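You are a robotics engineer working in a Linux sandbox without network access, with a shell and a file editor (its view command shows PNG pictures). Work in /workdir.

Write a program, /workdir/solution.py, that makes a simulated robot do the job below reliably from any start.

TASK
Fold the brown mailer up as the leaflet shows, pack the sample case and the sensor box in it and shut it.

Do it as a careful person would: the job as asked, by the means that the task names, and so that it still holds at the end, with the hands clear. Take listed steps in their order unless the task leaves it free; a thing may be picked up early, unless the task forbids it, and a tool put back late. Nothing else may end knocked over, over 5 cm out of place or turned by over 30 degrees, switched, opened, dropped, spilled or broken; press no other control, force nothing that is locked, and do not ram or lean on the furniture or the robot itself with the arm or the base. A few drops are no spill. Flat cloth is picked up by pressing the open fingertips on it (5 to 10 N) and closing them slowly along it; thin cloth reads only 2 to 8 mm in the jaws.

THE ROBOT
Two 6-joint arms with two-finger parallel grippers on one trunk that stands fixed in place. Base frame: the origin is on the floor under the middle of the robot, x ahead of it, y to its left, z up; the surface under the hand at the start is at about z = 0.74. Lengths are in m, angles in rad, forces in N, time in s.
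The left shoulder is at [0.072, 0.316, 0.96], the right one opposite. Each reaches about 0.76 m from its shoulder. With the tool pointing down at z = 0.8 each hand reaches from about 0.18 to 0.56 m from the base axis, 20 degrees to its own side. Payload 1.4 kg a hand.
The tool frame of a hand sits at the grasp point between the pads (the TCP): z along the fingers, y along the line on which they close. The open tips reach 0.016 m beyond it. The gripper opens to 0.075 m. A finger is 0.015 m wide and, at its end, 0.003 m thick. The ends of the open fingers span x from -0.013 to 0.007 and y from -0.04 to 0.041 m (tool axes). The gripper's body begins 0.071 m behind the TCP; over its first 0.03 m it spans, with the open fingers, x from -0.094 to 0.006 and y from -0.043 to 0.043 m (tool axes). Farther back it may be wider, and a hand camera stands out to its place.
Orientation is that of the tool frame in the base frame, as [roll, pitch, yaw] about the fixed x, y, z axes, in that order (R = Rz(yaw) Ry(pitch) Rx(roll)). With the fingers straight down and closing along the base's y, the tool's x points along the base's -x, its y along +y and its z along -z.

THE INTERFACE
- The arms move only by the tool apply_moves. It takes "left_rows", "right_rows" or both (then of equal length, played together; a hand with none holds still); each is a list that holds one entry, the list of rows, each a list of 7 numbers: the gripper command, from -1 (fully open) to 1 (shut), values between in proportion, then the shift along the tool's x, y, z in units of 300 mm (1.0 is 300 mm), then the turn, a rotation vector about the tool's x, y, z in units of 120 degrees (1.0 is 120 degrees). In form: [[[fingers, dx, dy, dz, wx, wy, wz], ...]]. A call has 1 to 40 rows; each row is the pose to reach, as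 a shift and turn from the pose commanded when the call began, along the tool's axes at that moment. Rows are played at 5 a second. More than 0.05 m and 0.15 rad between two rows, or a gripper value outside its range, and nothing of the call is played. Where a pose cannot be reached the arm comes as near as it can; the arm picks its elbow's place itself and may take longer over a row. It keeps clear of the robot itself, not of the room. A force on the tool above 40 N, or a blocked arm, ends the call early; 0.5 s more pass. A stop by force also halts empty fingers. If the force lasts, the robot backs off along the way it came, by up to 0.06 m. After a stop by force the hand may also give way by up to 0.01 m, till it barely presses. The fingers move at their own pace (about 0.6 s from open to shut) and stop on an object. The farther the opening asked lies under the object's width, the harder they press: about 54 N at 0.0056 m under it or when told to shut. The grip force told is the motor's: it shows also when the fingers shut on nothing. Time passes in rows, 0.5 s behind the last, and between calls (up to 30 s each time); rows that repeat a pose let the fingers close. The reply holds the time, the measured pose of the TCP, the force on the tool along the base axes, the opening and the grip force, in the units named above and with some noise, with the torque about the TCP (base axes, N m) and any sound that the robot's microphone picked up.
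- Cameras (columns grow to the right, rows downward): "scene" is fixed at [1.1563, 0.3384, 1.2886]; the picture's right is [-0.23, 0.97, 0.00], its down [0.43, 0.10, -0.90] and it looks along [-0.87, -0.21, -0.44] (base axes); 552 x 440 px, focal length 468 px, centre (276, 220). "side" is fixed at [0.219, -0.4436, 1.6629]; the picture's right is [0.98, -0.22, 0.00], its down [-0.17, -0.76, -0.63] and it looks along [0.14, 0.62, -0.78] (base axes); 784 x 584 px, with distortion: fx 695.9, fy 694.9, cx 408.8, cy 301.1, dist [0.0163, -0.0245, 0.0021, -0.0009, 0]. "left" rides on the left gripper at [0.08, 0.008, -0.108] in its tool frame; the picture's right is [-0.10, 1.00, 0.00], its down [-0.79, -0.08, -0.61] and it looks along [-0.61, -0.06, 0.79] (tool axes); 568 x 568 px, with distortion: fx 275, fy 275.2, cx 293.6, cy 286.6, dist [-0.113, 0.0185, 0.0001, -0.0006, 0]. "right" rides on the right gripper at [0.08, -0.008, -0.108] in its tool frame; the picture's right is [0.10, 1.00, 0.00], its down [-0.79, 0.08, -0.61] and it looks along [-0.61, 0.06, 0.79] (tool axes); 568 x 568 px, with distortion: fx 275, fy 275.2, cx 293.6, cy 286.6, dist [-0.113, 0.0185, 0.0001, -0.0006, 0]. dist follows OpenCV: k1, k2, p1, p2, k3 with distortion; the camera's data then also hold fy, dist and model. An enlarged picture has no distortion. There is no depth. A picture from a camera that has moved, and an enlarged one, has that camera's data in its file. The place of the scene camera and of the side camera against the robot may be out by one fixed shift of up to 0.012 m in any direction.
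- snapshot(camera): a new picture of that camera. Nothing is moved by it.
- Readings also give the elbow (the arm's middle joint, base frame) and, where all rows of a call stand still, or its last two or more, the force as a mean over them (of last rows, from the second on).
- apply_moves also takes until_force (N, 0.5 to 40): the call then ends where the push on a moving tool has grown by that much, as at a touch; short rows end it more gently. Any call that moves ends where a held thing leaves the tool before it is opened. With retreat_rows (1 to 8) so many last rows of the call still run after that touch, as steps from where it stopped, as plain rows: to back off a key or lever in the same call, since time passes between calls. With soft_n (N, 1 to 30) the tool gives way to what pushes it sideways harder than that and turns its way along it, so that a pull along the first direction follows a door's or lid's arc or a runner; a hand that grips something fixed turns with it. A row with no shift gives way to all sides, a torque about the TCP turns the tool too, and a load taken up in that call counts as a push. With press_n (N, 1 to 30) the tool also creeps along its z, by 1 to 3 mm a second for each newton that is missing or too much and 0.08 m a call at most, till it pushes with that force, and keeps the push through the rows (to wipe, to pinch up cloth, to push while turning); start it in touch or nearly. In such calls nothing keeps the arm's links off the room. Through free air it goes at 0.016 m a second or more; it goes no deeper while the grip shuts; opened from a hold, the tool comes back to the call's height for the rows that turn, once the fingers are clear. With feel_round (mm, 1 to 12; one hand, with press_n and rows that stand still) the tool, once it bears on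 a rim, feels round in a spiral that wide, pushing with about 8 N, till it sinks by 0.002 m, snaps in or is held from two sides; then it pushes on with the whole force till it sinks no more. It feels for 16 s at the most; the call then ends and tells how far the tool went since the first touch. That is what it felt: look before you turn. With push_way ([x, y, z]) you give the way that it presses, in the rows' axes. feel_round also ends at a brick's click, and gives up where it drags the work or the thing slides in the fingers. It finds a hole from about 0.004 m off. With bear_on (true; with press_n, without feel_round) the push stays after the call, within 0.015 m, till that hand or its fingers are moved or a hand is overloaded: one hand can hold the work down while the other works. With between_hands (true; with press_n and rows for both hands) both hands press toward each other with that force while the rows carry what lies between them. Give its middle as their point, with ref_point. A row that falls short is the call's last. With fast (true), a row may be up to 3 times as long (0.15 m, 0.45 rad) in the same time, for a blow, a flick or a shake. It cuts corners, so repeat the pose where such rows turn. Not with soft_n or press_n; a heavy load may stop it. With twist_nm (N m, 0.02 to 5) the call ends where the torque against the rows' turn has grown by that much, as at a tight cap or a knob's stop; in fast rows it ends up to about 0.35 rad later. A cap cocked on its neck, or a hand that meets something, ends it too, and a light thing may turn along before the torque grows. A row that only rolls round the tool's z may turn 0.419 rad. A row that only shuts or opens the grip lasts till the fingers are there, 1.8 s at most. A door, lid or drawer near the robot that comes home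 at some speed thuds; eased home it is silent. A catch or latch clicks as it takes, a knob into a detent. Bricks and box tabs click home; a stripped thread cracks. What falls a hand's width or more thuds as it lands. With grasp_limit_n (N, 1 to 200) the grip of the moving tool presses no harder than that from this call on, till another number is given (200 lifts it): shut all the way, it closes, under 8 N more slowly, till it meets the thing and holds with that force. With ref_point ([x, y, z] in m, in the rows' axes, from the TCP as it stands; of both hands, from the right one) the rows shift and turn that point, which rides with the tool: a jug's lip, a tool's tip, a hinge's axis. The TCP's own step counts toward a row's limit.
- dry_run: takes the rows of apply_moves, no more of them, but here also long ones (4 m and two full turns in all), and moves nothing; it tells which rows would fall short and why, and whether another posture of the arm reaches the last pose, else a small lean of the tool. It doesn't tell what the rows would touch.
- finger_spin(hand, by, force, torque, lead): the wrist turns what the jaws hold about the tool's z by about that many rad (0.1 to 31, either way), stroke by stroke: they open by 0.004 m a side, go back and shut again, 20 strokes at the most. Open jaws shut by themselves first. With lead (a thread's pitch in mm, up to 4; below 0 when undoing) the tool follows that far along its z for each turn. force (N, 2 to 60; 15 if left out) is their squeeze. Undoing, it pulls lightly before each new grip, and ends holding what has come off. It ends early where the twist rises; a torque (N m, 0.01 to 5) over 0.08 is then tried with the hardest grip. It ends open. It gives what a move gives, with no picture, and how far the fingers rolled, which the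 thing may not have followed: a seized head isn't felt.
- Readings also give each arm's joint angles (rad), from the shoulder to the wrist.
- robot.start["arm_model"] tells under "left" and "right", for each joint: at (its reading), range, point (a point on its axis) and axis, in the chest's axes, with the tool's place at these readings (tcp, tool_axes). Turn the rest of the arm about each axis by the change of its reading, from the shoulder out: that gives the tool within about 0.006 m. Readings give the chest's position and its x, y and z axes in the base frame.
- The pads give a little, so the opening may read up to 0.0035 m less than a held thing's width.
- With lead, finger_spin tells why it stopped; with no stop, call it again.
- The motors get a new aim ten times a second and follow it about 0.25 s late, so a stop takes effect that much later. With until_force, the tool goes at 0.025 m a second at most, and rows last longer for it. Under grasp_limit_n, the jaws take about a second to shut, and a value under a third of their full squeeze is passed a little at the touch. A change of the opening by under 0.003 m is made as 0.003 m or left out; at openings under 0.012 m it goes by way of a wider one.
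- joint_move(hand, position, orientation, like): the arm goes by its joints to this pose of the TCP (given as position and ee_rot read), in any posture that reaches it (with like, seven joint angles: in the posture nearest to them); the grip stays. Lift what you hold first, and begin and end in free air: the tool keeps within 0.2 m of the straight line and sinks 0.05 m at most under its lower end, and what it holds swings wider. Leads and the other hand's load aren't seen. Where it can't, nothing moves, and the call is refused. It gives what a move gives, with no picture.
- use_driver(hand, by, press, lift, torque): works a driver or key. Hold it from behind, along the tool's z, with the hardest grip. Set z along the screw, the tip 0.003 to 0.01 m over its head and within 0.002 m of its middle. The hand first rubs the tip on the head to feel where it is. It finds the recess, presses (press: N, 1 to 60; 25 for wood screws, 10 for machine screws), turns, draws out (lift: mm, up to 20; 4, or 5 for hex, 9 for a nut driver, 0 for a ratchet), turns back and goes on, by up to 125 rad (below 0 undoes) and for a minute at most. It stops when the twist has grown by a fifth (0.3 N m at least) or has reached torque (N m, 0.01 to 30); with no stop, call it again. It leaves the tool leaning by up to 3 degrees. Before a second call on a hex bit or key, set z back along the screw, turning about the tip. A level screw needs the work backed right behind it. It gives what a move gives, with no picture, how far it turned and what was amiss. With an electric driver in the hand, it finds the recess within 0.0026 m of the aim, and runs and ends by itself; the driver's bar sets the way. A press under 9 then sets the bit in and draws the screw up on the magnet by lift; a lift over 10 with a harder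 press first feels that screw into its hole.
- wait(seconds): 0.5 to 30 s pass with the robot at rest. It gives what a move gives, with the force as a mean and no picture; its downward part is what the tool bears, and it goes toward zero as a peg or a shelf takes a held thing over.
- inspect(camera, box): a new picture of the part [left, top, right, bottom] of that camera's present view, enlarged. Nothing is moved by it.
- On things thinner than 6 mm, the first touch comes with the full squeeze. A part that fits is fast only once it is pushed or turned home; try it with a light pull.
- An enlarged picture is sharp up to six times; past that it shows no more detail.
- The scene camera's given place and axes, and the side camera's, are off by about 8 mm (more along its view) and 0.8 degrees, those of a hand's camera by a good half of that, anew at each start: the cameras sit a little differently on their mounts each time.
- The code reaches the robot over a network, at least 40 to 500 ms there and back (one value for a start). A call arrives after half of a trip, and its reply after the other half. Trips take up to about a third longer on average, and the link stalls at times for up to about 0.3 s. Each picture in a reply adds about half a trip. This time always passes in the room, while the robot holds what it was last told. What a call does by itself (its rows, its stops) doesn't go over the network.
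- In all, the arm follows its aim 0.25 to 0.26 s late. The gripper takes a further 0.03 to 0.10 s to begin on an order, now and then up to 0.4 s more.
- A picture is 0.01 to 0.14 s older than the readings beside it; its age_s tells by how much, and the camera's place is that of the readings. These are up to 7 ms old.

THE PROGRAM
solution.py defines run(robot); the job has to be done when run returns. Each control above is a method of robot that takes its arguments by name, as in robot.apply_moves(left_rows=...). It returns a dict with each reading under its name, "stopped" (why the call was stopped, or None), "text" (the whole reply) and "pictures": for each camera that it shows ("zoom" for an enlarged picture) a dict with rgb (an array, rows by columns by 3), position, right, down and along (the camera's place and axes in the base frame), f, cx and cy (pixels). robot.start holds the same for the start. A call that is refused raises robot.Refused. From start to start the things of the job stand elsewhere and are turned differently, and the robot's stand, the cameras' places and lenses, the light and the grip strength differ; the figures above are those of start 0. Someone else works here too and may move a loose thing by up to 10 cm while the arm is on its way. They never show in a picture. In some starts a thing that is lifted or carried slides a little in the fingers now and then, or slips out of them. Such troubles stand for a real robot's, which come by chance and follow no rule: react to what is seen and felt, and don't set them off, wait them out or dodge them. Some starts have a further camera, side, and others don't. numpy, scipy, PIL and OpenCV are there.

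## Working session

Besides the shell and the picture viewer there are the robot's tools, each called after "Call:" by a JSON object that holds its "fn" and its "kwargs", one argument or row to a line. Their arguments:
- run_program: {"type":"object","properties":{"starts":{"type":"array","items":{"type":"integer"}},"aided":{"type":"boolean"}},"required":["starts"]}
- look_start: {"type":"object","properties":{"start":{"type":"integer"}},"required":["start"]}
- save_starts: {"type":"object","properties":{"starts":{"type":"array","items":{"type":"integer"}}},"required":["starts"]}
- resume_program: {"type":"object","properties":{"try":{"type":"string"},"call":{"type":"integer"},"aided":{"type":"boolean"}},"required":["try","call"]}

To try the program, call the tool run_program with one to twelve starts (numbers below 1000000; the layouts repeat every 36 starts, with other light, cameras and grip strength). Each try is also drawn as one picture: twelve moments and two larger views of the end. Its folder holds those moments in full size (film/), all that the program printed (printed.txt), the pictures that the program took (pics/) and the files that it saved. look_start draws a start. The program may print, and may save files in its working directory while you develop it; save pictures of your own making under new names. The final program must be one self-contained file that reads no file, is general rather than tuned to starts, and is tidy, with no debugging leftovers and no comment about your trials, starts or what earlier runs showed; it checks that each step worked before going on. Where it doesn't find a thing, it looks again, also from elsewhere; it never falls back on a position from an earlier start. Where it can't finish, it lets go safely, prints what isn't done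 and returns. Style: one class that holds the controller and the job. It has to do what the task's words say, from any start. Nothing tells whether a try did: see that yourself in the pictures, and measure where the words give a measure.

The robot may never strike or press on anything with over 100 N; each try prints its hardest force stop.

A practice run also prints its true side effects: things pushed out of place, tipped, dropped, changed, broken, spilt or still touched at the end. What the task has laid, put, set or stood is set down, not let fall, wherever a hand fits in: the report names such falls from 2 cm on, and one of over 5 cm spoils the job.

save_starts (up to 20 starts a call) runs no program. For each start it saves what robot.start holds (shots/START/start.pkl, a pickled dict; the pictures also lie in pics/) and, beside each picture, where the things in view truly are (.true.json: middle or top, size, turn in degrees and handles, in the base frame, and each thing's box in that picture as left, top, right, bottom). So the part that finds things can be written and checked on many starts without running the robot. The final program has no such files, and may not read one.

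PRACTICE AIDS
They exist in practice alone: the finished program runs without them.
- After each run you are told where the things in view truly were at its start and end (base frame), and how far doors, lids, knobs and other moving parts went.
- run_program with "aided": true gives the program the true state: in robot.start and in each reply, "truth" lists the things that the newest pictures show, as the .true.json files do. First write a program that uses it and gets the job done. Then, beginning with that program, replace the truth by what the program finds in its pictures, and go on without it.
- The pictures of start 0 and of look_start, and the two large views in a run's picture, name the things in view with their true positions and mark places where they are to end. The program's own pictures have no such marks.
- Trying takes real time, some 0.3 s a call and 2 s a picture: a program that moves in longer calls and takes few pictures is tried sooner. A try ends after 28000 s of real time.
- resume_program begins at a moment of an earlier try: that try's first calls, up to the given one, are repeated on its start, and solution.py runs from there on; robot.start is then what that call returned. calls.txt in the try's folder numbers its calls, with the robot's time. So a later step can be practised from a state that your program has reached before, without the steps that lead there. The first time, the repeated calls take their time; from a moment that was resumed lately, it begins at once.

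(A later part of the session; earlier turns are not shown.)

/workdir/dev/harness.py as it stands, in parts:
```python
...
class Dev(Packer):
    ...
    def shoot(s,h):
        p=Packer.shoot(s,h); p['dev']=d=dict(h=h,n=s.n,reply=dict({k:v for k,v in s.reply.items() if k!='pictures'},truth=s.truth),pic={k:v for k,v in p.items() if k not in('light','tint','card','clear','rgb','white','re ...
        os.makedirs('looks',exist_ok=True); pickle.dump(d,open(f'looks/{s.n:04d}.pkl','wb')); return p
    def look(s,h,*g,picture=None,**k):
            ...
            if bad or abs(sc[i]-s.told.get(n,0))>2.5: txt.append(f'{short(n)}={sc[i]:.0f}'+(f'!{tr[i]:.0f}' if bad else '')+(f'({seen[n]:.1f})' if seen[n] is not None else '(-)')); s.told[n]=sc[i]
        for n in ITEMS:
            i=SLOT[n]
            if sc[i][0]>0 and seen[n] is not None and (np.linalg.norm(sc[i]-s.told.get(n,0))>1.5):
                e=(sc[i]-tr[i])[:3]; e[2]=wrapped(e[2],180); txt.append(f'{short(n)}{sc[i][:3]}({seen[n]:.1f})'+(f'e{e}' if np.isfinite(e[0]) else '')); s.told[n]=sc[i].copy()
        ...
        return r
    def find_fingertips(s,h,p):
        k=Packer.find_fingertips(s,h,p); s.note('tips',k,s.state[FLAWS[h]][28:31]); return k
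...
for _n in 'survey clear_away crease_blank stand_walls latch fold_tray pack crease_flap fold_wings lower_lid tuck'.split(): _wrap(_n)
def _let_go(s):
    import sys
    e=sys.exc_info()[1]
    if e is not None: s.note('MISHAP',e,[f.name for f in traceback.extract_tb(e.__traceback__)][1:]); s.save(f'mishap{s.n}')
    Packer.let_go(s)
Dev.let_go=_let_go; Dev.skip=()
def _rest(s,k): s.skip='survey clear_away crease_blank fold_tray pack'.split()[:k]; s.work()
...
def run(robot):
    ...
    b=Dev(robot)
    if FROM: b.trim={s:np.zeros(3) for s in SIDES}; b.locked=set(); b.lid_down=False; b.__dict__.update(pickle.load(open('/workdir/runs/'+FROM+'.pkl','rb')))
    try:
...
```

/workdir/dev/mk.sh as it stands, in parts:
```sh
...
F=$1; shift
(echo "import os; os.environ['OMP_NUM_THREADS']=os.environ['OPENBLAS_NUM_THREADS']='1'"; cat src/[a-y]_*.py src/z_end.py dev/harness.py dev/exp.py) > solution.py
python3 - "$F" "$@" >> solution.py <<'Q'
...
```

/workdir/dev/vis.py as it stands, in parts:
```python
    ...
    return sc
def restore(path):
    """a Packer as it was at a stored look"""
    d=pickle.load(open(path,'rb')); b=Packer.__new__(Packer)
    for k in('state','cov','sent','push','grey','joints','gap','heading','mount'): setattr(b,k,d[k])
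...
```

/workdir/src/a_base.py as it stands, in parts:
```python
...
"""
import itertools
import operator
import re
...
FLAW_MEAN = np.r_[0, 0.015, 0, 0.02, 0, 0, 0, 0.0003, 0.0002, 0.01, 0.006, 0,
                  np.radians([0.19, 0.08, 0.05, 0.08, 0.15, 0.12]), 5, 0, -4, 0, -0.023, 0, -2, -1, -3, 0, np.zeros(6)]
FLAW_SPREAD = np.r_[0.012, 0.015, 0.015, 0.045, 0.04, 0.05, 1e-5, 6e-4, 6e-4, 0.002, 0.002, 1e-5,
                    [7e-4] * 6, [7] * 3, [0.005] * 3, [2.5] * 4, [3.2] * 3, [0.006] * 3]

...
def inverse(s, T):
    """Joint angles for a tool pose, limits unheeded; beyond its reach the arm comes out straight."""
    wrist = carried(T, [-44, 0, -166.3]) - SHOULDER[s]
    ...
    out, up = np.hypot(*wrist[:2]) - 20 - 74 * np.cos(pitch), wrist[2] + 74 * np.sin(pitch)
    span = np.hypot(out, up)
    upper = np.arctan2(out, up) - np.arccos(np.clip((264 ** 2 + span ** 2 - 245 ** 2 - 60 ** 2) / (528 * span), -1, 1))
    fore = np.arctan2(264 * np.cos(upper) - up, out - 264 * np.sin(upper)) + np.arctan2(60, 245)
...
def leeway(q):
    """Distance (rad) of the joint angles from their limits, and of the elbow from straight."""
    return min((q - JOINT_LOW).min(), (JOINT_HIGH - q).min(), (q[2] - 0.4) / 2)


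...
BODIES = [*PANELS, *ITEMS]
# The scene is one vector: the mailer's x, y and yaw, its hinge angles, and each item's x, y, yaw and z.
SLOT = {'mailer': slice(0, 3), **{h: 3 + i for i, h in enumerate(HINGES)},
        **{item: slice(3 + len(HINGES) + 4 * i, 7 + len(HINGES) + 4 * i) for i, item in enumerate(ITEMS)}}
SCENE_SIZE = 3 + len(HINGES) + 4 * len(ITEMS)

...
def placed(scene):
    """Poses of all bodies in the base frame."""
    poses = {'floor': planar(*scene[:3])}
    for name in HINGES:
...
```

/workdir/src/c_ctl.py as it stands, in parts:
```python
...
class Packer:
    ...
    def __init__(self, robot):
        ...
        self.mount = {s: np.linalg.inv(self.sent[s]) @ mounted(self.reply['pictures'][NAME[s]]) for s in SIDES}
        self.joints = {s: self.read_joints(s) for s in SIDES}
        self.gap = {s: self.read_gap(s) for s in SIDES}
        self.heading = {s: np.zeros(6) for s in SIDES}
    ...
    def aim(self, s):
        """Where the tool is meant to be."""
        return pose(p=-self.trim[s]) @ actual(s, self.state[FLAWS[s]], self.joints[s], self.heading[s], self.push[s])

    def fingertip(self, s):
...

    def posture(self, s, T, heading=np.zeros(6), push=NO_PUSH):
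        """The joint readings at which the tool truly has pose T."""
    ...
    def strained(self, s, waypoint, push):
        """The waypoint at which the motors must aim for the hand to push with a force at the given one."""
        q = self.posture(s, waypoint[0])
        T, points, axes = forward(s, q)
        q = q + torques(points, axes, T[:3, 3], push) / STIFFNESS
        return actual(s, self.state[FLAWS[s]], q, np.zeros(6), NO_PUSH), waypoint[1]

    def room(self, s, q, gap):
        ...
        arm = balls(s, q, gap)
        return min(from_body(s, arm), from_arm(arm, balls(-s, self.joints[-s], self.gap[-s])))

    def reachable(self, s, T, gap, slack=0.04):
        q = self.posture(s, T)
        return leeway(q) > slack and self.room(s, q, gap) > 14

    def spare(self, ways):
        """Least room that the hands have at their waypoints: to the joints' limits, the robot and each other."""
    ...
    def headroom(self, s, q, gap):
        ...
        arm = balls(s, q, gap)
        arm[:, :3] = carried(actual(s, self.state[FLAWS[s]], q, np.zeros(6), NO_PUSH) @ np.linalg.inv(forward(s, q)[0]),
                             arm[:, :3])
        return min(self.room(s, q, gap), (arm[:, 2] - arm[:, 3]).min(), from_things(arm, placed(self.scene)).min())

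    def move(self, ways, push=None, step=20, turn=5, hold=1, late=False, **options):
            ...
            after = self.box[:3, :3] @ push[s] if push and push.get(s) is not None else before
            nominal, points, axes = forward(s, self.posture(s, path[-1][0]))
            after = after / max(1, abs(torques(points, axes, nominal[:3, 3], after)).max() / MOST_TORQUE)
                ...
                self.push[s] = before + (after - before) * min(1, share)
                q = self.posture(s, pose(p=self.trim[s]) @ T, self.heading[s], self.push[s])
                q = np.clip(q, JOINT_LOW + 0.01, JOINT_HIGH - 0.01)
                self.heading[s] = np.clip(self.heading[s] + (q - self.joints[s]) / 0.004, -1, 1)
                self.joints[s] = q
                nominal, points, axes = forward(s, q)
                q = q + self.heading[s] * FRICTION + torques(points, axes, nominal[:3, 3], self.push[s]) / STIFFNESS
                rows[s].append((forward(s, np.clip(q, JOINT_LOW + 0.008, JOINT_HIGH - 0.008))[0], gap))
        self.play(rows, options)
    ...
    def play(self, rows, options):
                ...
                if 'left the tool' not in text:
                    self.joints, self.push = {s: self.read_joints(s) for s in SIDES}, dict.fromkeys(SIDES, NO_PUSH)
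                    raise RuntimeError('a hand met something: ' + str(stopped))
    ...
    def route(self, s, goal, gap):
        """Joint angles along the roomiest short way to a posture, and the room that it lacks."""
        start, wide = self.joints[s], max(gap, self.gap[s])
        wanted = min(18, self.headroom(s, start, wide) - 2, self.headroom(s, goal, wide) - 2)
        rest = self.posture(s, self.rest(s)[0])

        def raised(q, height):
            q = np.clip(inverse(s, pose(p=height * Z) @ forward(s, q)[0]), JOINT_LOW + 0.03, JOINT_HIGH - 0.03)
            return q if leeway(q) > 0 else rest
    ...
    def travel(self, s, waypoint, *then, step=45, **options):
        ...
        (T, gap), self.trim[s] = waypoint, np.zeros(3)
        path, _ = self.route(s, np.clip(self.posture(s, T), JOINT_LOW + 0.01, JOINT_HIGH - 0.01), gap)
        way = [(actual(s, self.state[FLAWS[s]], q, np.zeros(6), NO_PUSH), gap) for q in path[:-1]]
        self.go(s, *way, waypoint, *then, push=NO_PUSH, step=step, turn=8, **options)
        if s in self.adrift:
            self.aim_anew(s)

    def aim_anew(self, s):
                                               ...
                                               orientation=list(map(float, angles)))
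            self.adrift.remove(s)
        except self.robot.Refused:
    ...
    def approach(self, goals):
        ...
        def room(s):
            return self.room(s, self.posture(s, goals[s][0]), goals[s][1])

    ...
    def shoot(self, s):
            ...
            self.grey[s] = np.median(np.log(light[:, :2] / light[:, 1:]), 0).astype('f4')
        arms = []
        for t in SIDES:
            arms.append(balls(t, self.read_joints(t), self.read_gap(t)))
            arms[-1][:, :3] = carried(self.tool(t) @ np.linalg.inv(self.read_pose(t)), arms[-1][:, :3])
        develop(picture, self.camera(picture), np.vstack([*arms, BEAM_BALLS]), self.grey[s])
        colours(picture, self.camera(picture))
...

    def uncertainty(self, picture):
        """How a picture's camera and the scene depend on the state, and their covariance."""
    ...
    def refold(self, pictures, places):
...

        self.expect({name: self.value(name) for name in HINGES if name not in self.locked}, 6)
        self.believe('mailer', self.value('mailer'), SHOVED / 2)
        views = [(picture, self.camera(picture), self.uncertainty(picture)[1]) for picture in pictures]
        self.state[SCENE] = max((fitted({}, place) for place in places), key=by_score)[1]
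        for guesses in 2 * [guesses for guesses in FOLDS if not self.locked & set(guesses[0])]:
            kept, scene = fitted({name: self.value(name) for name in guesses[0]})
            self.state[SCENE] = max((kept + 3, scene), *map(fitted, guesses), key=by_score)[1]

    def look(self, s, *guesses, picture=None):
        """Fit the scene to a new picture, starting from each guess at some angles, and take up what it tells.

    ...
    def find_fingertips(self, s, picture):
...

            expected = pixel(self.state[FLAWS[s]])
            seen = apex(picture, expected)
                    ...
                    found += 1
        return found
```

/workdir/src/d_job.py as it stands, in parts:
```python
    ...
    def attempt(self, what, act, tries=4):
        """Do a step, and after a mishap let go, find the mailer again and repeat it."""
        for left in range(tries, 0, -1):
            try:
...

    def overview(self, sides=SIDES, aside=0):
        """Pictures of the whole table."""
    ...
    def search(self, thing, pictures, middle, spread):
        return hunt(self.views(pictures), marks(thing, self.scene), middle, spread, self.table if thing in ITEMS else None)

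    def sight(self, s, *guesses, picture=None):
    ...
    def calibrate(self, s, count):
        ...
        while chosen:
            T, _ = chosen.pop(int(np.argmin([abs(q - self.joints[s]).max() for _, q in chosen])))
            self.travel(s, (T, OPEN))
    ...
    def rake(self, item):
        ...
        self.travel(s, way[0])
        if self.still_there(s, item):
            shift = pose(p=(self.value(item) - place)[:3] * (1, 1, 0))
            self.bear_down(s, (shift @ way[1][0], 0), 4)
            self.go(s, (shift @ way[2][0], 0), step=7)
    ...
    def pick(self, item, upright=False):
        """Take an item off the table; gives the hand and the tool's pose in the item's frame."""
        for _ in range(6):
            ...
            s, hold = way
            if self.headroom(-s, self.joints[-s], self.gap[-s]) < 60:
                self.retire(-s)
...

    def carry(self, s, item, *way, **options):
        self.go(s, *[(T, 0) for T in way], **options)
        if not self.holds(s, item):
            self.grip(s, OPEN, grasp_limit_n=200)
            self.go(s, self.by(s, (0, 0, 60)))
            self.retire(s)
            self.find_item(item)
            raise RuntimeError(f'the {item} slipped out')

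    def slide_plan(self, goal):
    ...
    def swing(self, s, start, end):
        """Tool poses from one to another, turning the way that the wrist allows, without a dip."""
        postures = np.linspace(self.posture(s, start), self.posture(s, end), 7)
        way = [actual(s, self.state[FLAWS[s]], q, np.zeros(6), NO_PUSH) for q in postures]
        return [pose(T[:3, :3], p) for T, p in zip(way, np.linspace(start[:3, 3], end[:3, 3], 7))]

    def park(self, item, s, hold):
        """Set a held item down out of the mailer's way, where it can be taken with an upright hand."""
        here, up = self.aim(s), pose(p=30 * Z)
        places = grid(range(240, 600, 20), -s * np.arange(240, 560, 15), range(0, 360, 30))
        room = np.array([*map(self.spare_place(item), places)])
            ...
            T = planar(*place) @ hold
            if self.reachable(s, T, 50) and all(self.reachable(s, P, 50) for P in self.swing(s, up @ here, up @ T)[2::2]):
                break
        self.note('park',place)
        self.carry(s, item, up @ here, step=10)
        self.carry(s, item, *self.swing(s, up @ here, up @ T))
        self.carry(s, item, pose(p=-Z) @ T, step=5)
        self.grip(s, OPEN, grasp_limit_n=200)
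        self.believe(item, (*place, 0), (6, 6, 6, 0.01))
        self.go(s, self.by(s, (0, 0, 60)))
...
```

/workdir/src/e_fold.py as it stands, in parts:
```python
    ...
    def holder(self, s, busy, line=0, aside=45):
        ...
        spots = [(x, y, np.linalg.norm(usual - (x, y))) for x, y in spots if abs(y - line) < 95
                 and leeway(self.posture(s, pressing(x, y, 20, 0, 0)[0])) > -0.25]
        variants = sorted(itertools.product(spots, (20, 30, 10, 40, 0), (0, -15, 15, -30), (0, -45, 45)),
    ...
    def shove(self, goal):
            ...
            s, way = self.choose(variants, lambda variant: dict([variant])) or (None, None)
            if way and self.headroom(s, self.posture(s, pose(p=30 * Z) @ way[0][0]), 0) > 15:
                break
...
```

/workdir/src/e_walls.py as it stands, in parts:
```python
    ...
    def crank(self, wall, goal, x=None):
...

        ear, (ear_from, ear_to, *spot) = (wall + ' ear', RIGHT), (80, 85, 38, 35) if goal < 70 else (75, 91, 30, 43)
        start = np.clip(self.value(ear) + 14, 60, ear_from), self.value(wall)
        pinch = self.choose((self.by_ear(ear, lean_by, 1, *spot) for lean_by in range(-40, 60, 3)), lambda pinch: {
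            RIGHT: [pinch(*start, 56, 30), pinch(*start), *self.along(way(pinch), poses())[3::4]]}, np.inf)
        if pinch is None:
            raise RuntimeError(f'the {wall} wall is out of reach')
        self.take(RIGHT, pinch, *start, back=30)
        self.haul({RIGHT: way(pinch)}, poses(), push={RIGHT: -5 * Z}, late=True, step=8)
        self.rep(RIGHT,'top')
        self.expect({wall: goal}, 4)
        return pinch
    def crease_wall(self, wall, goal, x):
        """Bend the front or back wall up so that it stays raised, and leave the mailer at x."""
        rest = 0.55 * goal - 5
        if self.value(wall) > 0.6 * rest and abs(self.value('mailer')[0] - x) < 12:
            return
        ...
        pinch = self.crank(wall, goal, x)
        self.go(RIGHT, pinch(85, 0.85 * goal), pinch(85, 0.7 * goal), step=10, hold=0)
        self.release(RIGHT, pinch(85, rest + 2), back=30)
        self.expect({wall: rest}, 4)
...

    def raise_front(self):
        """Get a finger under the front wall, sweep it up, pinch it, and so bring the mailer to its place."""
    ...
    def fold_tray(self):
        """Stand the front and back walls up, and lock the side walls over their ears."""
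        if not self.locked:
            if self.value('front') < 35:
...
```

```bash
cd /workdir; cat > tmp/e1.py <<'Q'
exec(open('dev/ed.py').read())
sub(A,
'''    """Joint angles for a tool pose, limits unheeded; beyond its reach the arm comes out straight."""''',
'''    """Joint angles for a tool pose, limits unheeded; beyond its reach the arm comes out nearly straight."""''',
'''    span = np.hypot(out, up)
''','''    span = min(np.hypot(out, up), 512)
    out, up = span * unit([out, up])
''',
'''(q[2] - 0.4) / 2)
''','''(q[2] - 0.5) / 2)


def limited(q, margin=0.01):
    return np.clip(q, JOINT_LOW + margin, JOINT_HIGH - margin)
''',
"5, 0, -4, 0, -0.023, 0,","5, 0, -4, 0, -0.016, 0,",
"[7e-4] * 6, [7] * 3, [0.005] * 3, [2.5] * 4, [3.2] * 3, [0.006] * 3]","[7e-4] * 6, 20, 15, 10, [0.005] * 3, [2.5] * 4, 3.2, 3.2, 6, [0.006] * 3]",
'''# The scene is one vector: the mailer's x, y and yaw, its hinge angles, and each item's x, y, yaw and z.
''','''# The scene is one vector: the mailer's x, y and yaw, its hinge angles, each item's x, y, yaw and z,
# and how far the mailer has tipped onto its lid.
''',
'''for i, item in enumerate(ITEMS)}}
SCENE_SIZE = 3 + len(HINGES) + 4 * len(ITEMS)''','''for i, item in enumerate(ITEMS)},
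        'tilt': -1}
SCENE_SIZE = 4 + len(HINGES) + 4 * len(ITEMS)''',
"poses = {'floor': planar(*scene[:3])}","poses = {'floor': planar(*scene[:3]) @ hinged('back', -scene[SLOT['tilt']])}",
)
sub(C,
"        self.joints = {s: self.read_joints(s) for s in SIDES}\n        self.gap","        self.motors = {s: self.read_joints(s) for s in SIDES}\n        self.gap",
'''        for item in ITEMS:
            self.forget(item)

''','''        self.load = None
        for item in ITEMS:
            self.forget(item)
        for s in SIDES:
            # Whatever its flaws, an arm reads true to a few mm in the middle of its range.
            q = inverse(s, pose(lean(-X), (420, -275 * s, 150)))
            self.learn(s, lambda flaws: actual(s, flaws, q, np.zeros(6), NO_PUSH)[:3, 3], (419, -274 * s, 150), (2, 2, 1.5))

''',
'''self.state[FLAWS[s]], self.joints[s], self.heading[s], self.push[s])
''','''self.state[FLAWS[s]], self.motors[s], self.heading[s], self.push[s])

    def joints(self, s):
        """The joint angles that the arm is truly meant to have."""
        return inverse(s, self.aim(s))
''',
"    def posture(self, s, T, heading","    def readings(self, s, T, heading",
'''        q = self.posture(s, waypoint[0])
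        T, points, axes = forward(s, q)
        q = q + torques(points, axes, T[:3, 3], push) / STIFFNESS
        return actual(s, self.state[FLAWS[s]], q, np.zeros(6), NO_PUSH), waypoint[1]
''','''        q = inverse(s, waypoint[0])
        T, points, axes = forward(s, q)
        return forward(s, q + torques(points, axes, T[:3, 3], push) / STIFFNESS)[0], waypoint[1]

    def free(self, s, T):
        """The arm's leeway at a tool pose, as its joints truly stand and as they read."""
        true = leeway(inverse(s, T))
        return true if true < 0 else min(true, leeway(self.readings(s, T)))
''',
"balls(-s, self.joints[-s], self.gap[-s])))","balls(-s, self.joints(-s), self.gap[-s])))",
'''        q = self.posture(s, T)
        return leeway(q) > slack and self.room(s, q, gap) > 14''','''        return self.free(s, T) > slack and self.room(s, inverse(s, T), gap) > 14''',
'''                q = self.posture(s, T)
                arms[s].append(balls(s, q, gap))
                least = min(least, 300 * leeway(q), from_body(s, arms[s][-1]))''','''                arms[s].append(balls(s, inverse(s, T), gap))
                least = min(least, 300 * self.free(s, T), from_body(s, arms[s][-1]))''',
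'''        arm[:, :3] = carried(actual(s, self.state[FLAWS[s]], q, np.zeros(6), NO_PUSH) @ np.linalg.inv(forward(s, q)[0]),
                             arm[:, :3])
''','',
"forward(s, self.posture(s, path[-1][0]))","forward(s, inverse(s, path[-1][0]))",
'''                q = self.posture(s, pose(p=self.trim[s]) @ T, self.heading[s], self.push[s])
                q = np.clip(q, JOINT_LOW + 0.01, JOINT_HIGH - 0.01)
                self.heading[s] = np.clip(self.heading[s] + (q - self.joints[s]) / 0.004, -1, 1)
                self.joints[s] = q
''','''                T = forward(s, limited(inverse(s, pose(p=self.trim[s]) @ T)))[0]
                q = limited(self.readings(s, T, self.heading[s], self.push[s]))
                self.heading[s] = np.clip(self.heading[s] + (q - self.motors[s]) / 0.004, -1, 1)
                self.motors[s] = q
''',
"forward(s, np.clip(q, JOINT_LOW + 0.008, JOINT_HIGH - 0.008))[0], gap))","forward(s, limited(q, 0.008))[0], gap))",
"self.joints, self.push = {","self.motors, self.push = {",
"start, wide = self.joints[s], max","start, wide = self.joints(s), max",
"rest = self.posture(s, self.rest(s)[0])","rest = inverse(s, self.rest(s)[0])",
"q = np.clip(inverse(s, pose(p=height * Z) @ forward(s, q)[0]), JOINT_LOW + 0.03, JOINT_HIGH - 0.03)","q = limited(inverse(s, pose(p=height * Z) @ forward(s, q)[0]), 0.03)",
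'''        path, _ = self.route(s, np.clip(self.posture(s, T), JOINT_LOW + 0.01, JOINT_HIGH - 0.01), gap)
        way = [(actual(s, self.state[FLAWS[s]], q, np.zeros(6), NO_PUSH), gap) for q in path[:-1]]
''','''        path, _ = self.route(s, limited(inverse(s, T)), gap)
        way = [(forward(s, q)[0], gap) for q in path[:-1]]
''',
"        if s in self.adrift:\n","        if s in self.adrift or np.linalg.norm(self.lag(s)) > 18:\n",
"self.adrift.remove(s)","self.adrift.discard(s)",
"self.room(s, self.posture(s, goals[s][0]), goals[s][1])","self.room(s, inverse(s, goals[s][0]), goals[s][1])",
'''        arms = []
        for t in SIDES:
            arms.append(balls(t, self.read_joints(t), self.read_gap(t)))
            arms[-1][:, :3] = carried(self.tool(t) @ np.linalg.inv(self.read_pose(t)), arms[-1][:, :3])
''','''        arms = [balls(t, inverse(t, self.tool(t)), self.read_gap(t)) for t in SIDES]
''',
'''        self.expect({name: self.value(name) for name in HINGES if name not in self.locked}, 6)
        self.believe('mailer', self.value('mailer'), SHOVED / 2)
''','''        tilts = [{'tilt': angle, 'back': angle} for angle in (15, 25, 35) if 10 < self.value('back') < 55]
        self.expect({name: self.value(name) for name in HINGES if name not in self.locked}, 6)
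        self.believe('mailer', self.value('mailer'), SHOVED / 2)
        self.believe('tilt', 0, 2 if tilts else 0.01)
''',
"max((fitted({}, place) for place in places), key=by_score)[1]","max(itertools.starmap(fitted, itertools.product([{}, *tilts], places)), key=by_score)[1]",
'''            self.state[SCENE] = max((kept + 3, scene), *map(fitted, guesses), key=by_score)[1]
''','''            self.state[SCENE] = max((kept + 3, scene), *map(fitted, guesses), key=by_score)[1]
        if self.value('tilt') < 8:
            self.believe('tilt', 0, 0.01)
''',
)
cut(C,"            expected = pixel(","        return found",'''            seen = apex(picture, pixel(self.state[FLAWS[s]]))
            found += seen is not None and self.learn(s, pixel, seen, (0.7, 0.7))
''')
sub(C,"    def uncertainty(self, picture):",'''    def learn(self, s, measure, seen, noise):
        """Take up a measure of one arm's flaws, unless it is too far from what was expected."""
        slope, surprise = self.sensitivity(s, measure), seen - measure(self.state[FLAWS[s]])
        spread = slope @ self.cov @ slope.T + np.diag(np.square(noise))
        if surprise @ np.linalg.solve(spread, surprise) > 25:
            return False
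        gain = self.cov @ np.linalg.solve(spread, slope).T
        self.state += gain @ surprise
        self.cov -= gain @ spread @ gain.T
        return True

    def uncertainty(self, picture):''')
cut(D,"        for left in range(tries, 0, -1):","    def overview",'''        for tried in range(tries):
            try:
                if tried:
                    self.let_go()
                    self.find_mailer()
                return act()
            except RuntimeError as mishap:
                self.mishap(mishap)
                if tried == tries - 1:
                    raise
                print(f'Trying again to {what}: {mishap}.')

    def let_go(self):
        """Set down what is carried, open the fingers a little, draw both hands back and take them out of the way."""
        if self.load:
            self.lift(95)
            self.park()
        for s in SIDES:
            if self.headroom(s, self.joints(s), self.gap[s]) < 25:
                self.grip(s, max(self.gap[s], min(self.read_gap(s) + 14, OPEN)), push=NO_PUSH, grasp_limit_n=200)
                self.go(s, self.by(s, (0, 0, 15), back=50))
        for s in sorted(SIDES, key=lambda t: self.route(t, inverse(t, self.rest(t)[0]), self.gap[t])[1]):
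            self.retire(s)

''')
sub(D,
'''        return hunt(self.views(pictures), marks(thing, self.scene), middle, spread, self.table if thing in ITEMS else None)
''','''        table = cv2.morphologyEx(self.table, cv2.MORPH_CLOSE, np.ones((19, 19), 'u1')) if thing in ITEMS else None
        return hunt(self.views(pictures), marks(thing, self.scene), middle, spread, table)
''',
'''            q = self.posture(s, T)
            if len(offers) < 50 and leeway(q) > 0.08 and self.headroom(s, q, OPEN) > 30:
                offers.append((T, q))
''','''            if self.free(s, T) > 0.08 and self.headroom(s, inverse(s, T), OPEN) > 30:
                offers.append((T, inverse(s, T)))
''',
"abs(q - self.joints[s]).max()","abs(q - self.joints(s)).max()",
'''        """Take an item off the table; gives the hand and the tool's pose in the item's frame."""''',
'''        """Grasp an item; the load is then the hand, the item and the tool's pose in the item's frame."""''',
"self.headroom(-s, self.joints[-s], self.gap[-s]) < 60","self.headroom(-s, self.joints(-s), self.gap[-s]) < 60",
'''            if self.still_there(s, item):
                T = planar(*self.value(item)) @ hold
                self.go(s, (pose(p=28''','''            if self.still_there(s, item) and self.reachable(s, planar(*self.value(item)) @ hold, OPEN, 0.03):
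                T = planar(*self.value(item)) @ hold
                self.go(s, (pose(p=28''',
'''                    self.forget(item)
                    return s, hold
''','''                    self.load = s, item, hold
                    return self.forget(item)
''',
'''    def carry(self, s, item, *way, **options):
        self.go(s, *[(T, 0) for T in way], **options)
        if not self.holds(s, item):
            self.grip(s, OPEN, grasp_limit_n=200)
            self.go(s, self.by(s, (0, 0, 60)))
            self.retire(s)
            self.find_item(item)
            raise RuntimeError(f'the {item} slipped out')
''','''    def carry(self, *way, **options):
        s, item, _ = self.load
        self.go(s, *[(T, 0) for T in way], **options)
        if not self.holds(s, item):
            self.unload(OPEN)
            self.go(s, self.by(s, (0, 0, 60)))
            self.retire(s)
            self.find_item(item)
            raise RuntimeError(f'the {item} slipped out')

    def lift(self, height):
        """Bring the load straight up or down to a height above the table."""
        s, _, hold = self.load
        self.carry(pose(p=(height - (self.aim(s) @ np.linalg.inv(hold))[2, 3]) * Z) @ self.aim(s), step=10)

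    def unload(self, gap):
        self.grip(self.load[0], gap, hold=4, push=NO_PUSH, grasp_limit_n=200)
        self.load = None
''',
'''        postures = np.linspace(self.posture(s, start), self.posture(s, end), 7)
        way = [actual(s, self.state[FLAWS[s]], q, np.zeros(6), NO_PUSH) for q in postures]
''','''        way = [forward(s, q)[0] for q in np.linspace(inverse(s, start), inverse(s, end), 7)]
''',
'''    def park(self, item, s, hold):
        """Set a held item down out of the mailer's way, where it can be taken with an upright hand."""
        here, up = self.aim(s), pose(p=30 * Z)
''','''    def park(self):
        """Set the lifted load down out of the mailer's way, where it can be taken with an upright hand."""
        s, item, hold = self.load
        here = self.aim(s)
        up = pose(p=(here @ np.linalg.inv(hold))[2, 3] * Z)
''',
"self.swing(s, up @ here, up @ T)[2::2]","self.swing(s, here, up @ T)[2::2]",
'''        self.carry(s, item, up @ here, step=10)
        self.carry(s, item, *self.swing(s, up @ here, up @ T))
        self.carry(s, item, pose(p=-Z) @ T, step=5)
        self.grip(s, OPEN, grasp_limit_n=200)
''','''        self.carry(*self.swing(s, here, up @ T))
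        self.carry(pose(p=-Z) @ T, step=5)
        self.unload(OPEN)
''',
'''        for item in ITEMS:
            if self.spare_place(item)(self.value(item))[0] < 35 or not self.grasp(item, upright=True):
                self.park(item, *self.pick(item))
''','''        for least, item in itertools.product((35, 15), ITEMS):
            if self.spare_place(item)(self.value(item))[0] < least or not self.grasp(item, upright=True):
                self.pick(item)
                self.lift(30)
                self.park()
''')
sub(E,"leeway(self.posture(s, pressing(x, y, 20, 0, 0)[0])) > -0.25","leeway(inverse(s, pressing(x, y, 20, 0, 0)[0])) > -0.25",
"self.headroom(s, self.posture(s, pose(p=30 * Z) @ way[0][0]), 0)","self.headroom(s, inverse(s, pose(p=30 * Z) @ way[0][0]), 0)")
sub(F,'''        s, hold = self.pick(item, upright=True)
        if hold[2, 2] > -0.999:
            return self.park(item, s, hold)
''','''        self.pick(item, upright=True)
        self.lift(30)
        s, _, hold = self.load
        if hold[2, 2] > -0.999:
            return self.park()
''',
'''        start = pose(p=30 * Z) @ self.aim(s)
        self.carry(s, item, start, step=10)
        self.carry(s, item, *self.swing(s, start, tilted(30, front + 45, 250)))
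        self.carry(s, item, tilted(88''','''        self.carry(*self.swing(s, self.aim(s), tilted(30, front + 45, 250)))
        self.carry(tilted(88''',
"self.carry(s, item, tilted(1), step=4","self.carry(tilted(1), step=4",
"        self.grip(s, ITEMS[item][1] + 6, hold=4, push=NO_PUSH, grasp_limit_n=200)\n","        self.unload(ITEMS[item][1] + 6)\n")
cut(W,"        ear, (ear_from, ear_to, *spot)","        self.haul({RIGHT: way(pinch)}",'''        ear, (ear_from, ear_to, *spot) = (wall + ' ear', RIGHT), (80, 85, 38, 35) if goal < 70 else (75, 91, 30, 43)
        start, entry = (70 if wall == 'front' else ear_from, self.value(wall)), (82, self.value(wall), 56, 30)
        pinch = self.choose((self.by_ear(ear, lean_by, 1, *spot) for lean_by in range(-40, 60, 3)), lambda pinch: {
            RIGHT: [pinch(*entry), pinch(*start, 56, 30), pinch(*start), *self.along(way(pinch), poses())[3::4]]}, np.inf)
        if pinch is None:
            raise RuntimeError(f'the {wall} wall is out of reach')
        if wall == 'front':
            self.travel(RIGHT, pinch(*entry))
        self.take(RIGHT, pinch, *start, back=30)
''')
sub(W,"        rest = 0.55 * goal - 5\n","        rest = 0.55 * goal - (10 if wall == 'back' else 5)\n",
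"        self.go(RIGHT, pinch(85, 0.85 * goal), pinch(85, 0.7 * goal), step=10, hold=0)\n","        self.go(RIGHT, *[pinch(85, angle) for angle in np.linspace(goal, rest, 4)[1:3]], step=10, hold=0)\n",
"    def raise_front(self):",'''    def level(self):
        """Press down the floor of a blank that has tipped onto its lid."""
        hold = self.holder(LEFT, [self.rest(RIGHT)], aside=0)
        if hold is None:
            raise RuntimeError('the blank is out of reach')
        self.travel(LEFT, self.shifted(hold, 90 * Z))
        self.go(LEFT, hold, step=4, hold=0)
        self.press(LEFT, -4 * Z, hold=6)
        self.believe('tilt', 0, 0.01)
        self.ease_off(LEFT, 90)
        self.retire(LEFT)
        self.doubt('mailer', NUDGED)
        self.sight(LEFT)

    def raise_front(self):''',
"        if not self.locked:\n","        if not self.locked:\n            if self.value('tilt') > 8:\n                self.level()\n")
sub(G,'''            self.let_go()
''','''            with contextlib.suppress(RuntimeError, self.robot.Refused):
                self.let_go()
''')
sub(A,"import itertools\n","import contextlib\nimport itertools\n")
H='dev/harness.py'
sub(H,"'grey','joints','gap'","'grey','motors','gap'",
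'''def _let_go(s):
    import sys
    e=sys.exc_info()[1]
    if e is not None: s.note('MISHAP',e,[f.name for f in traceback.extract_tb(e.__traceback__)][1:]); s.save(f'mishap{s.n}')
    Packer.let_go(s)
Dev.let_go=_let_go; Dev.skip=()''','''def _mishap(s,e): s.note('MISHAP',e,[f.name for f in traceback.extract_tb(e.__traceback__)][1:]); s.save(f'mishap{s.n}')
Dev.mishap=_mishap; Dev.skip=()
def upgraded(d):
    if 'joints' in d: d['motors']=d.pop('joints')
    if len(d['state'])<SCENE.stop: d['state']=np.r_[d['state'],0]; d['cov']=np.pad(d['cov'],(0,1)); d['cov'][-1,-1]=1e-4
    return d''',
"b.lid_down=False; b.__dict__.update(pickle.load(open('/workdir/runs/'+FROM+'.pkl','rb')))","b.lid_down=False; b.load=None; b.__dict__.update(upgraded(pickle.load(open('/workdir/runs/'+FROM+'.pkl','rb'))))",
"        for n in ITEMS:\n            i=SLOT[n]\n","        if abs(sc[-1])>1: txt.append('TILT%.0f'%sc[-1])\n        for n in ITEMS:\n            i=SLOT[n]\n",
"    def find_fingertips(s,h,p):","    def aim_anew(s,h): s.note('ANEW',NAME[h],s.lag(h)); Packer.aim_anew(s,h)\n    def find_fingertips(s,h,p):")
sub('dev/vis.py',"d=pickle.load(open(path,'rb')); b=Packer.__new__","d=upgraded(pickle.load(open(path,'rb'))); b=Packer.__new__","'grey','joints','gap'","'grey','motors','gap'",
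"def restore(path):",'''def upgraded(d):
    if 'joints' in d: d['motors']=d.pop('joints')
    if len(d['state'])<SCENE.stop: d['state']=np.r_[d['state'],0]; d['cov']=np.pad(d['cov'],(0,1)); d['cov'][-1,-1]=1e-4
    return d
def restore(path):''')
sub('tmp/ck.py',"b.__dict__.update(pickle.load(open(f'/workdir/runs/{p.replace(\":\",\"_start\")}.pkl','rb')))","b.load=None; b.__dict__.update(upgraded(pickle.load(open(f'/workdir/runs/{p.replace(\":\",\"_start\")}.pkl','rb'))))")
Q
python3 tmp/e1.py; grep -n "posture(\|joints\[" src/*.py dev/fake.py; cat dev/fake.py | head -60; sed -n 1,27p dev/vis.py
```

```text
dev/fake.py:14:                w=W[-1]; T=stepped(B.sent[h],np.r_[w[1:4]*300,w[4:]*np.radians(120)]); q=B.joints[h]; T=forward(h,q)[0]
# offline robot: exact kinematics, pictures drawn from the model, no physics (the scene follows what the program expects)
import sys,os,pickle
src=open('/workdir/solution.py').read(); exec(compile(src,'solution.py','exec'))
from scipy.spatial.transform import Rotation as Rot
LAY=pickle.load(open('/workdir/tmp/layouts.pkl','rb'))
class Fake:
    Refused=ValueError
    def __init__(s,n):
        s.start=pickle.load(open(f'/workdir/shots/{n}/start.pkl','rb')); s.r=dict(s.start,text='',stopped=None); s.scene=truth_scene(LAY[n].values(),np.zeros(SCENE_SIZE))
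    def apply_moves(s,**k):
        for h in SIDES:
            if NAME[h]+'_rows' in k:
                W=np.array(k[NAME[h]+'_rows'][0]); assert len(W)<=40 and abs(W[:,0]).max()<=1; s.r['clock']+=0.2*len(W)/sum('rows' in a for a in k)
                w=W[-1]; T=stepped(B.sent[h],np.r_[w[1:4]*300,w[4:]*np.radians(120)]); q=B.joints[h]; T=forward(h,q)[0]
                s.r[NAME[h]+'_position']=list((T[:3,3]+TABLE*Z)/1e3); s.r[NAME[h]+'_ee_rot']=list(Rot.from_matrix(T[:3,:3]).as_euler('xyz')); s.r[NAME[h]+'_joint angles']=list(np.insert(q,2,0)); s.r[NAME[h]+'_finger_gap']=0.0375*(1-w[0])
                if w[0]==1: s.r[NAME[h]+'_finger_gap']=0.0022
        s.r['clock']+=0.7; return dict(s.r)
    def joint_move(s,**k): return dict(s.r)
    def wait(s,**k): return dict(s.r)
    def snapshot(s,camera): return {'pictures':{camera:s.start['pictures'][camera]},'text':''}
class FDev(Dev):
    def __init__(s,robot):
        global B; B=s; Dev.__init__(s,robot)
    def shoot(s,h): return Packer.shoot(s,h)
    def look(s,h,*g,**k):
        for n,v in (g[0] if g else {}).items(): s.believe(n,v,1)
        s.n+=1
        return {n:1.0 for n in BODIES+['mailer']}
    def find_fingertips(s,h,p): return 1
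    def holds(s,h,i): return True
    def slack(s,h): return False
    def rep(s,*a): pass
    def save(s,name): pass
def hunt(views,marked,middle,spread,table=None):
    for n in ITEMS:
        if marked[0][1]==marks(n,B.scene)[0][1]: return R0.scene[SLOT[n]][:3],1
    return (R0.scene[:3] if spread[2]==180 else np.array(middle) if spread[2] in(60,25) else 2*np.array(middle)-B.value('mailer')),1
def table_map(views,p):
    c=TABLE_CELLS; m=(c[...,0]>DEPTH-540)&(c[...,0]<DEPTH)&(c[...,1]>-470)&(c[...,1]<640); return 8*cv2.distanceTransform(m.astype('u1'),cv2.DIST_L2,5)
Dev0=Dev; Dev=Dev
os.makedirs('/workdir/tmp/fake',exist_ok=True); os.chdir('/workdir/tmp/fake')
for a in sys.argv[1:] or ['14']:
    n,_,d=a.partition(':'); n=int(n); R0=Fake(n); DEPTH=int(d or np.clip(carried(planar(*R0.scene[:3]),PIVOT)[0]+372,660,850)); open('log.txt','w').close()
    b=FDev(R0)
    if FROM: b.__dict__.update(pickle.load(open('/workdir/runs/'+FROM+'.pkl','rb'))); R0.r=dict(b.reply,text='',stopped=None)
    try:
        for st in STAGES: b.note('==',st); eval('b.'+st)
    except Exception: b.note(traceback.format_exc()[-700:])
    out=[l for l in open('log.txt') if not l.split(' ',2)[1:2] in(['=='],['blank'],['sample'],['sensor'],['expected'])]
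    print('--',a,'depth',DEPTH,'clock %.0f'%R0.r['clock'],'calls',b.n); print(''.join(out)[:int(os.environ.get('N',1500))])
import json,glob,pickle,time,sys,os
os.environ.setdefault('OMP_NUM_THREADS','1')
from PIL import Image
np.set_printoptions(precision=2,suppress=True,linewidth=200)
def loadpic(path):
    c=json.load(open(path[:-4]+'.json')); c['rgb']=np.array(Image.open(path).convert('RGB')); return c
def campose(c): return pose(np.array([c['right'],c['down'],c['along']]).T,np.array(c['position'])*1e3-[0,0,TABLE])
def overlay(pic,cam,scene,k=1,col=None):
    im=pic['rgb'].copy(); im[pic['clear']<0.5]=im[pic['clear']<0.5]//2+np.array([0,0,60],'u1'); im=cv2.resize(im,None,fx=k,fy=k,interpolation=cv2.INTER_CUBIC)
    e,uv,n,w,bare=visible(pic,cam,scene)
    for p,b in zip(uv,bare): cv2.circle(im,tuple(np.rint(((p+.5)*k-.5)*16).astype(int)),int(14*max(1,k*0.7)),(0,255,0) if b else (0,80,255),-1,cv2.LINE_AA,4)
    return im
def sheet(ims,cols,w=None,out='tmp/a.png'):
    if w: ims=[cv2.resize(i,(w,w*i.shape[0]//i.shape[1]),interpolation=cv2.INTER_AREA) for i in ims]
    ims=list(ims)+[ims[0]*0]*(-len(ims)%cols); Image.fromarray(np.vstack([np.hstack(ims[i:i+cols]) for i in range(0,len(ims),cols)])).save(out)
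def hinge_name(n):
    n=n.replace('brown mailer ',''); s=1 if n.startswith('right') else -1
    for k,v in (('tuck flap','flap'),('wing',('wing',s)),('lid','lid'),('front ear',('front ear',s)),('back ear',('back ear',s)),('outer',('outer',s)),('top',('ridge',s)),('inner',('inner',s)),('front wall','front'),('back wall','back')):
        if k in n: return v
def truth_scene(things,scene=None):
    sc=np.full(SCENE_SIZE,np.nan) if scene is None else scene.copy()
    for t in things:
        c=np.array(t.get('centre',[0,0,0]))*1e3
        if t['name']=='brown mailer': sc[:3]=c[0],c[1],t['yaw']
        elif t['name'] in ITEMS: sc[SLOT[t['name']]]=c[0],c[1],t['yaw'],t['foot_top_z'][0]*1e3-TABLE
        elif 'now' in t: sc[SLOT[hinge_name(t['name'])]]=t['now']
    return sc
```

```bash
cd /workdir; sed -i 's/q=B.joints\[h\]/q=B.motors[h]/' dev/fake.py; cat > tmp/recal2.py <<'Q'
exec(open('tmp/ck.py').read()); import glob,sys
np.set_printoptions(precision=1,suppress=True,linewidth=200)
def tipof(b,p): return carried(np.linalg.inv(b.box)@b.camera(p)@np.linalg.inv(b.mount[p['hand']]),TIP)
for run in sys.argv[1:]:
    fs=sorted(glob.glob(f'runs/{run.replace(":","_start")}/looks/*.pkl'))
    L=[(int(f[-8:-4]),f) for f in fs]
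    sv=glob.glob(f'runs/{run.replace(":","_start")}/survey*.pkl')[0]; n0=int(re.search(r'survey(\d+)',sv)[1])
    first=[restore(f) for n,f in L if n<=n0]
    later=[(n,restore(f)) for n,f in L if n0<n<=n0+int(os.environ.get('N',26)) and 'after' in pickle.load(open(f,'rb'))][:5]
    b=ck(run+f'/survey{n0}'); b.tell=False
    b.state=np.r_[FLAW_MEAN, FLAW_MEAN, np.zeros(SCENE_SIZE)]; b.cov=np.diag(np.r_[FLAW_SPREAD, FLAW_SPREAD, np.full(SCENE_SIZE, 0.01)] ** 2)
    for it in ITEMS: b.forget(it)
    tr=None
    for c,h,p in first:
        t=truth_scene(c.reply.get('truth',[]))
        if np.isfinite(t[0]): tr=t[:3]
    out=[]
    for s in SIDES:
        q = inverse(s, pose(lean(-X), (420, -275 * s, 150)))
        assert b.learn(s, lambda flaws: actual(s, flaws, q, np.zeros(6), NO_PUSH)[:3, 3], (419, -274 * s, 150), (2, 2, 1.5))
    for s in SIDES:
        P=[(c,p) for c,h,p in first if h==s][:7]; pics=[p for c,p in P[:4]]
        place,_=b.search('blank',pics,(420,50,0),(260,400,180)); b.believe('mailer',place,(30,30,5))
        sc=[b.look(s,picture=p)['mailer'] for p in b.clearest(pics,b.box)][:2]; tips=0
        for c,p in P[4:]:
            b.reply=c.reply; tips+=b.find_fingertips(s,p); sc.append(b.look(s,picture=p)['mailer'])
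        e=b.value('mailer')-tr; e[2]=wrapped(e[2]); out.append(f'{NAME[s][0]} min{min(sc):.2f} tips{tips} e{e}')
    for n,(c,h,p) in later:
        t0=tipof(b,p); seen=b.look(h,picture=p)['mailer']
        out.append(f"{NAME[h][0]}{tipof(b,p)-t0}")
    print(run,*out,flush=True)
Q
ls runs | grep ^113_; (python3 tmp/recal2.py 113:4 113:13 113:30 113:37 113:39 113:44 > tmp/o1.txt 2>&1 &  python3 tmp/recal2.py 113:45 113:49 113:53 113:58 113:59 113:104 > tmp/o2.txt 2>&1; wait); cat tmp/o1.txt tmp/o2.txt
```

```text
113_start104
113_start37
113_start44
113_start45
113_start49
113_start53
113_start58
113_start59
113_start61
113_start66
113_start70
113_start75
Traceback (most recent call last):
  File "/workdir/tmp/recal2.py", line 7, in <module>
    sv=glob.glob(f'runs/{run.replace(":","_start")}/survey*.pkl')[0]; n0=int(re.search(r'survey(\d+)',sv)[1])
       ~~~~~~~~~~~~~~~~~~~~~~~~~~~~~~~~~~~~~~~~~~~~~~~~~~~~~~~~~~^^^
IndexError: list index out of range
113:45 r min0.82 tips5 e[-1.4 -0.2  0.1] l min0.88 tips5 e[-1.2 -1.1 -0.5] l[-0.   0.8  0.2] l[ 0.6 -0.2 -0.2] r[ 2.2 -3.5 -0.4] r[0.  0.8 0.5] l[-0.3  0.8 -0.4]
113:49 r min0.78 tips5 e[-1.2 -1.   0.2] l min0.89 tips5 e[-1.  -1.   0.1] l[0. 0. 0.] l[0. 0. 0.] l[0. 0. 0.] l[0. 0. 0.] r[0. 0. 0.]
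113:53 r min0.91 tips6 e[ 2.4  2.6 -0.1] l min0.84 tips6 e[ 0.4 -0.9 -0.1] r[0. 0. 0.] r[0. 0. 0.]
113:58 r min0.91 tips6 e[ 0.9 -0.8 -0.2] l min0.87 tips6 e[ 2.4 -1.   0.6] l[0. 0. 0.] l[ 0.4 -1.9 -0.1] r[-2.3  6.5  0.3] r[ 0.5 -0.8 -0. ] r[-0.7 -0.4  0.4]
113:59 r min0.81 tips5 e[-4.2 -1.9  0.8] l min0.78 tips6 e[ 0.3 -3.5 -0.1] l[-0.8  1.2 -0.1] l[-0.2  0.6  0.5] l[-0.3  0.5  0.2] l[-0.1  0.1  0.1] l[-0.2  0.2  0.1]
113:104 r min0.91 tips5 e[-3.   0.5  0.4] l min0.85 tips5 e[-1.  -0.9  0.1] l[-1.   2.1  0.8] r[ 1.8 -3.1  0.2] r[-2.5  0.9 -0.5] r[ 0.4  1.7 -0.5]
```

```bash
cd /workdir; : > dev/exp.py; sh dev/mk.sh "113_start58/mishap192" "let_go()" "find_mailer()" "fold_tray()"; cat dev/sum.sh dev/l.sh
```

```text
resume at call 192
# usage: sh dev/sum.sh RUN  -> one-screen summary
for d in runs/$1_*; do echo "## $d $(grep CHECKPOINT $d/log.txt | tail -1 | cut -d' ' -f3-)"; grep -E "MISHAP|ROUTE|stopped|out of reach|Error|near |shove|^[0-9]+ depth${2:+|$2}" $d/log.txt | sed -E "s/\[ +/[/g; s/  +/ /g; s/'//g; s/\[(attempt, )?f, /[/" | cut -c1-${W:-140} | head -${H:-8}; done
# usage: sh dev/l.sh RUN:START from to [grep -v]
d=runs/$(echo $1 | sed 's/:/_start/'); awk -v a=$2 -v b=$3 '$1+0>=a && $1+0<=b' $d/log.txt | grep -Ev "CHECK|File|~~${4:+|$4}" | sed -E 's/\[ +/[/g; s/ +\]/]/g; s/  +/ /g; s/\. / /g; s/\.\]/]/g; s/ look / /; s/ gap 7[45][.0-9]*//' | cut -c1-${W:-125}
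```

Call:
{"fn": "resume_program", "kwargs": {
  "try": "113_start58",
  "call": 192,
  "aided": true
}}

```text
start 58: the program ran to its end; ended at 563 s after 35 calls; force stops 0; side effects: mailer right inner is still touched; picture: runs/118_start58/film.png
truly, at the start (base frame, m): brown mailer middle [0.394, 0.081, 0.741], turned -70.0 degrees; sample case middle [0.61, 0.527, 0.749], turned 6.0 degrees; brown mailer inside top [0.398, 0.083, 0.743], turned -70.0 degrees; sensor box middle [0.624, -0.143, 0.75], turned 23.0 degrees; brown mailer left inner wall middle [0.322, 0.281, 0.741], turned to 0.0 degrees (shut 90.0, open 0.0); brown mailer left wall top middle [0.334, 0.247, 0.741], turned to 0.0 degrees (shut 90.0, open 0.0); brown mailer right inner wall middle [0.466, -0.118, 0.741], turned to 0.0 degrees (shut 90.0, open 0.0); brown mailer left outer wall middle [0.346, 0.214, 0.741], turned to 0.0 degrees (shut 90.0, open 0.0); brown mailer right front ear middle [0.348, -0.079, 0.741], turned to -0.0 degrees (shut 90.0, open 0.0); brown mailer left back ear middle [0.44, 0.241, 0.741], turned to 0.0 degrees (shut 90.0, open 0.0); brown mailer right wall top middle [0.454, -0.085, 0.741], turned to 0.0 degrees (shut 90.0, open 0.0); brown mailer left front ear middle [0.256, 0.175, 0.741], turned to -0.0 degrees (shut 90.0, open 0.0)
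truly, at the end (base frame, m): brown mailer middle [0.422, 0.055, 0.741], turned -92.0 degrees; sample case middle [0.448, 0.462, 0.749], turned -1.0 degrees; brown mailer inside top [0.426, 0.054, 0.743], turned -92.0 degrees; sensor box middle [0.452, -0.384, 0.75], turned 29.0 degrees; brown mailer right front ear middle [0.32, -0.065, 0.765], turned to 51.2 degrees (shut 90.0, open 0.0); brown mailer right wall top middle [0.416, -0.11, 0.781], turned to 3.0 degrees (shut 90.0, open 0.0); brown mailer right inner wall middle [0.415, -0.133, 0.807], turned to 11.6 degrees (shut 90.0, open 0.0); brown mailer right outer wall middle [0.417, -0.08, 0.76], turned to 34.9 degrees (shut 90.0, open 0.0); brown mailer left inner wall middle [0.428, 0.228, 0.822], turned to 9.4 degrees (shut 90.0, open 0.0); brown mailer front wall middle [0.323, 0.058, 0.742], turned to 0.0 degrees (shut 90.0, open 0.0); brown mailer left wall top middle [0.428, 0.21, 0.791], turned to 4.7 degrees (shut 90.0, open 0.0); brown mailer right back ear middle [0.504, -0.066, 0.778], turned to 64.4 degrees (shut 90.0, open 0.0); brown mailer left outer wall middle [0.427, 0.185, 0.765], turned to 46.1 degrees (shut 90.0, open 0.0); brown mailer left front ear middle [0.329, 0.175, 0.769], turned to 65.8 degrees (shut 90.0, open 0.0); brown mailer left back ear middle [0.513, 0.168, 0.778], turned to 66.1 degrees (shut 90.0, open 0.0); brown mailer back wall middle [0.519, 0.051, 0.753], turned to 20.0 degrees (shut 90.0, open 0.0)
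truly, parts that move: brown mailer left inner wall turns from 90 (shut) to 0 (open) degrees: 0 at the start, 0 to 9.6 on the way, 9.4 at the end; brown mailer left wall top turns from 90 (shut) to 0 (open) degrees: 0 at the start, 0 to 4.8 on the way, 4.7 at the end; brown mailer right inner wall turns from 90 (shut) to 0 (open) degrees: 0 at the start, 0 to 12.3 on the way, 11.6 at the end; brown mailer left outer wall turns from 90 (shut) to 0 (open) degrees: 0 at the start, 0 to 47.8 on the way, 46.1 at the end; brown mailer right front ear turns from 90 (shut) to 0 (open) degrees: -0 at the start, -0 to 51.9 on the way, 51.2 at the end; brown mailer left back ear turns from 90 (shut) to 0 (open) degrees: 0 at the start, 0 to 66.4 on the way, 66.1 at the end; brown mailer right wall top turns from 90 (shut) to 0 (open) degrees: 0 at the start, 0 to 3.6 on the way, 3 at the end; brown mailer left front ear turns from 90 (shut) to 0 (open) degrees: -0 at the start, -0 to 66.1 on the way, 65.8 at the end
nch, *start, back=30)
    ~~~~~~~~~^^^^^^^^^^^^^^^^^^^^^^^^^^^^^^^
  File "solution.py", line 1517, in take
    self.check_pinch(s)
    ~~~~~~~~~~~~~~~~^^^
  File "solution.py", line 1521, in check_pinch
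    raise RuntimeError('the fingers missed the card')
RuntimeError: the fingers missed the card
```

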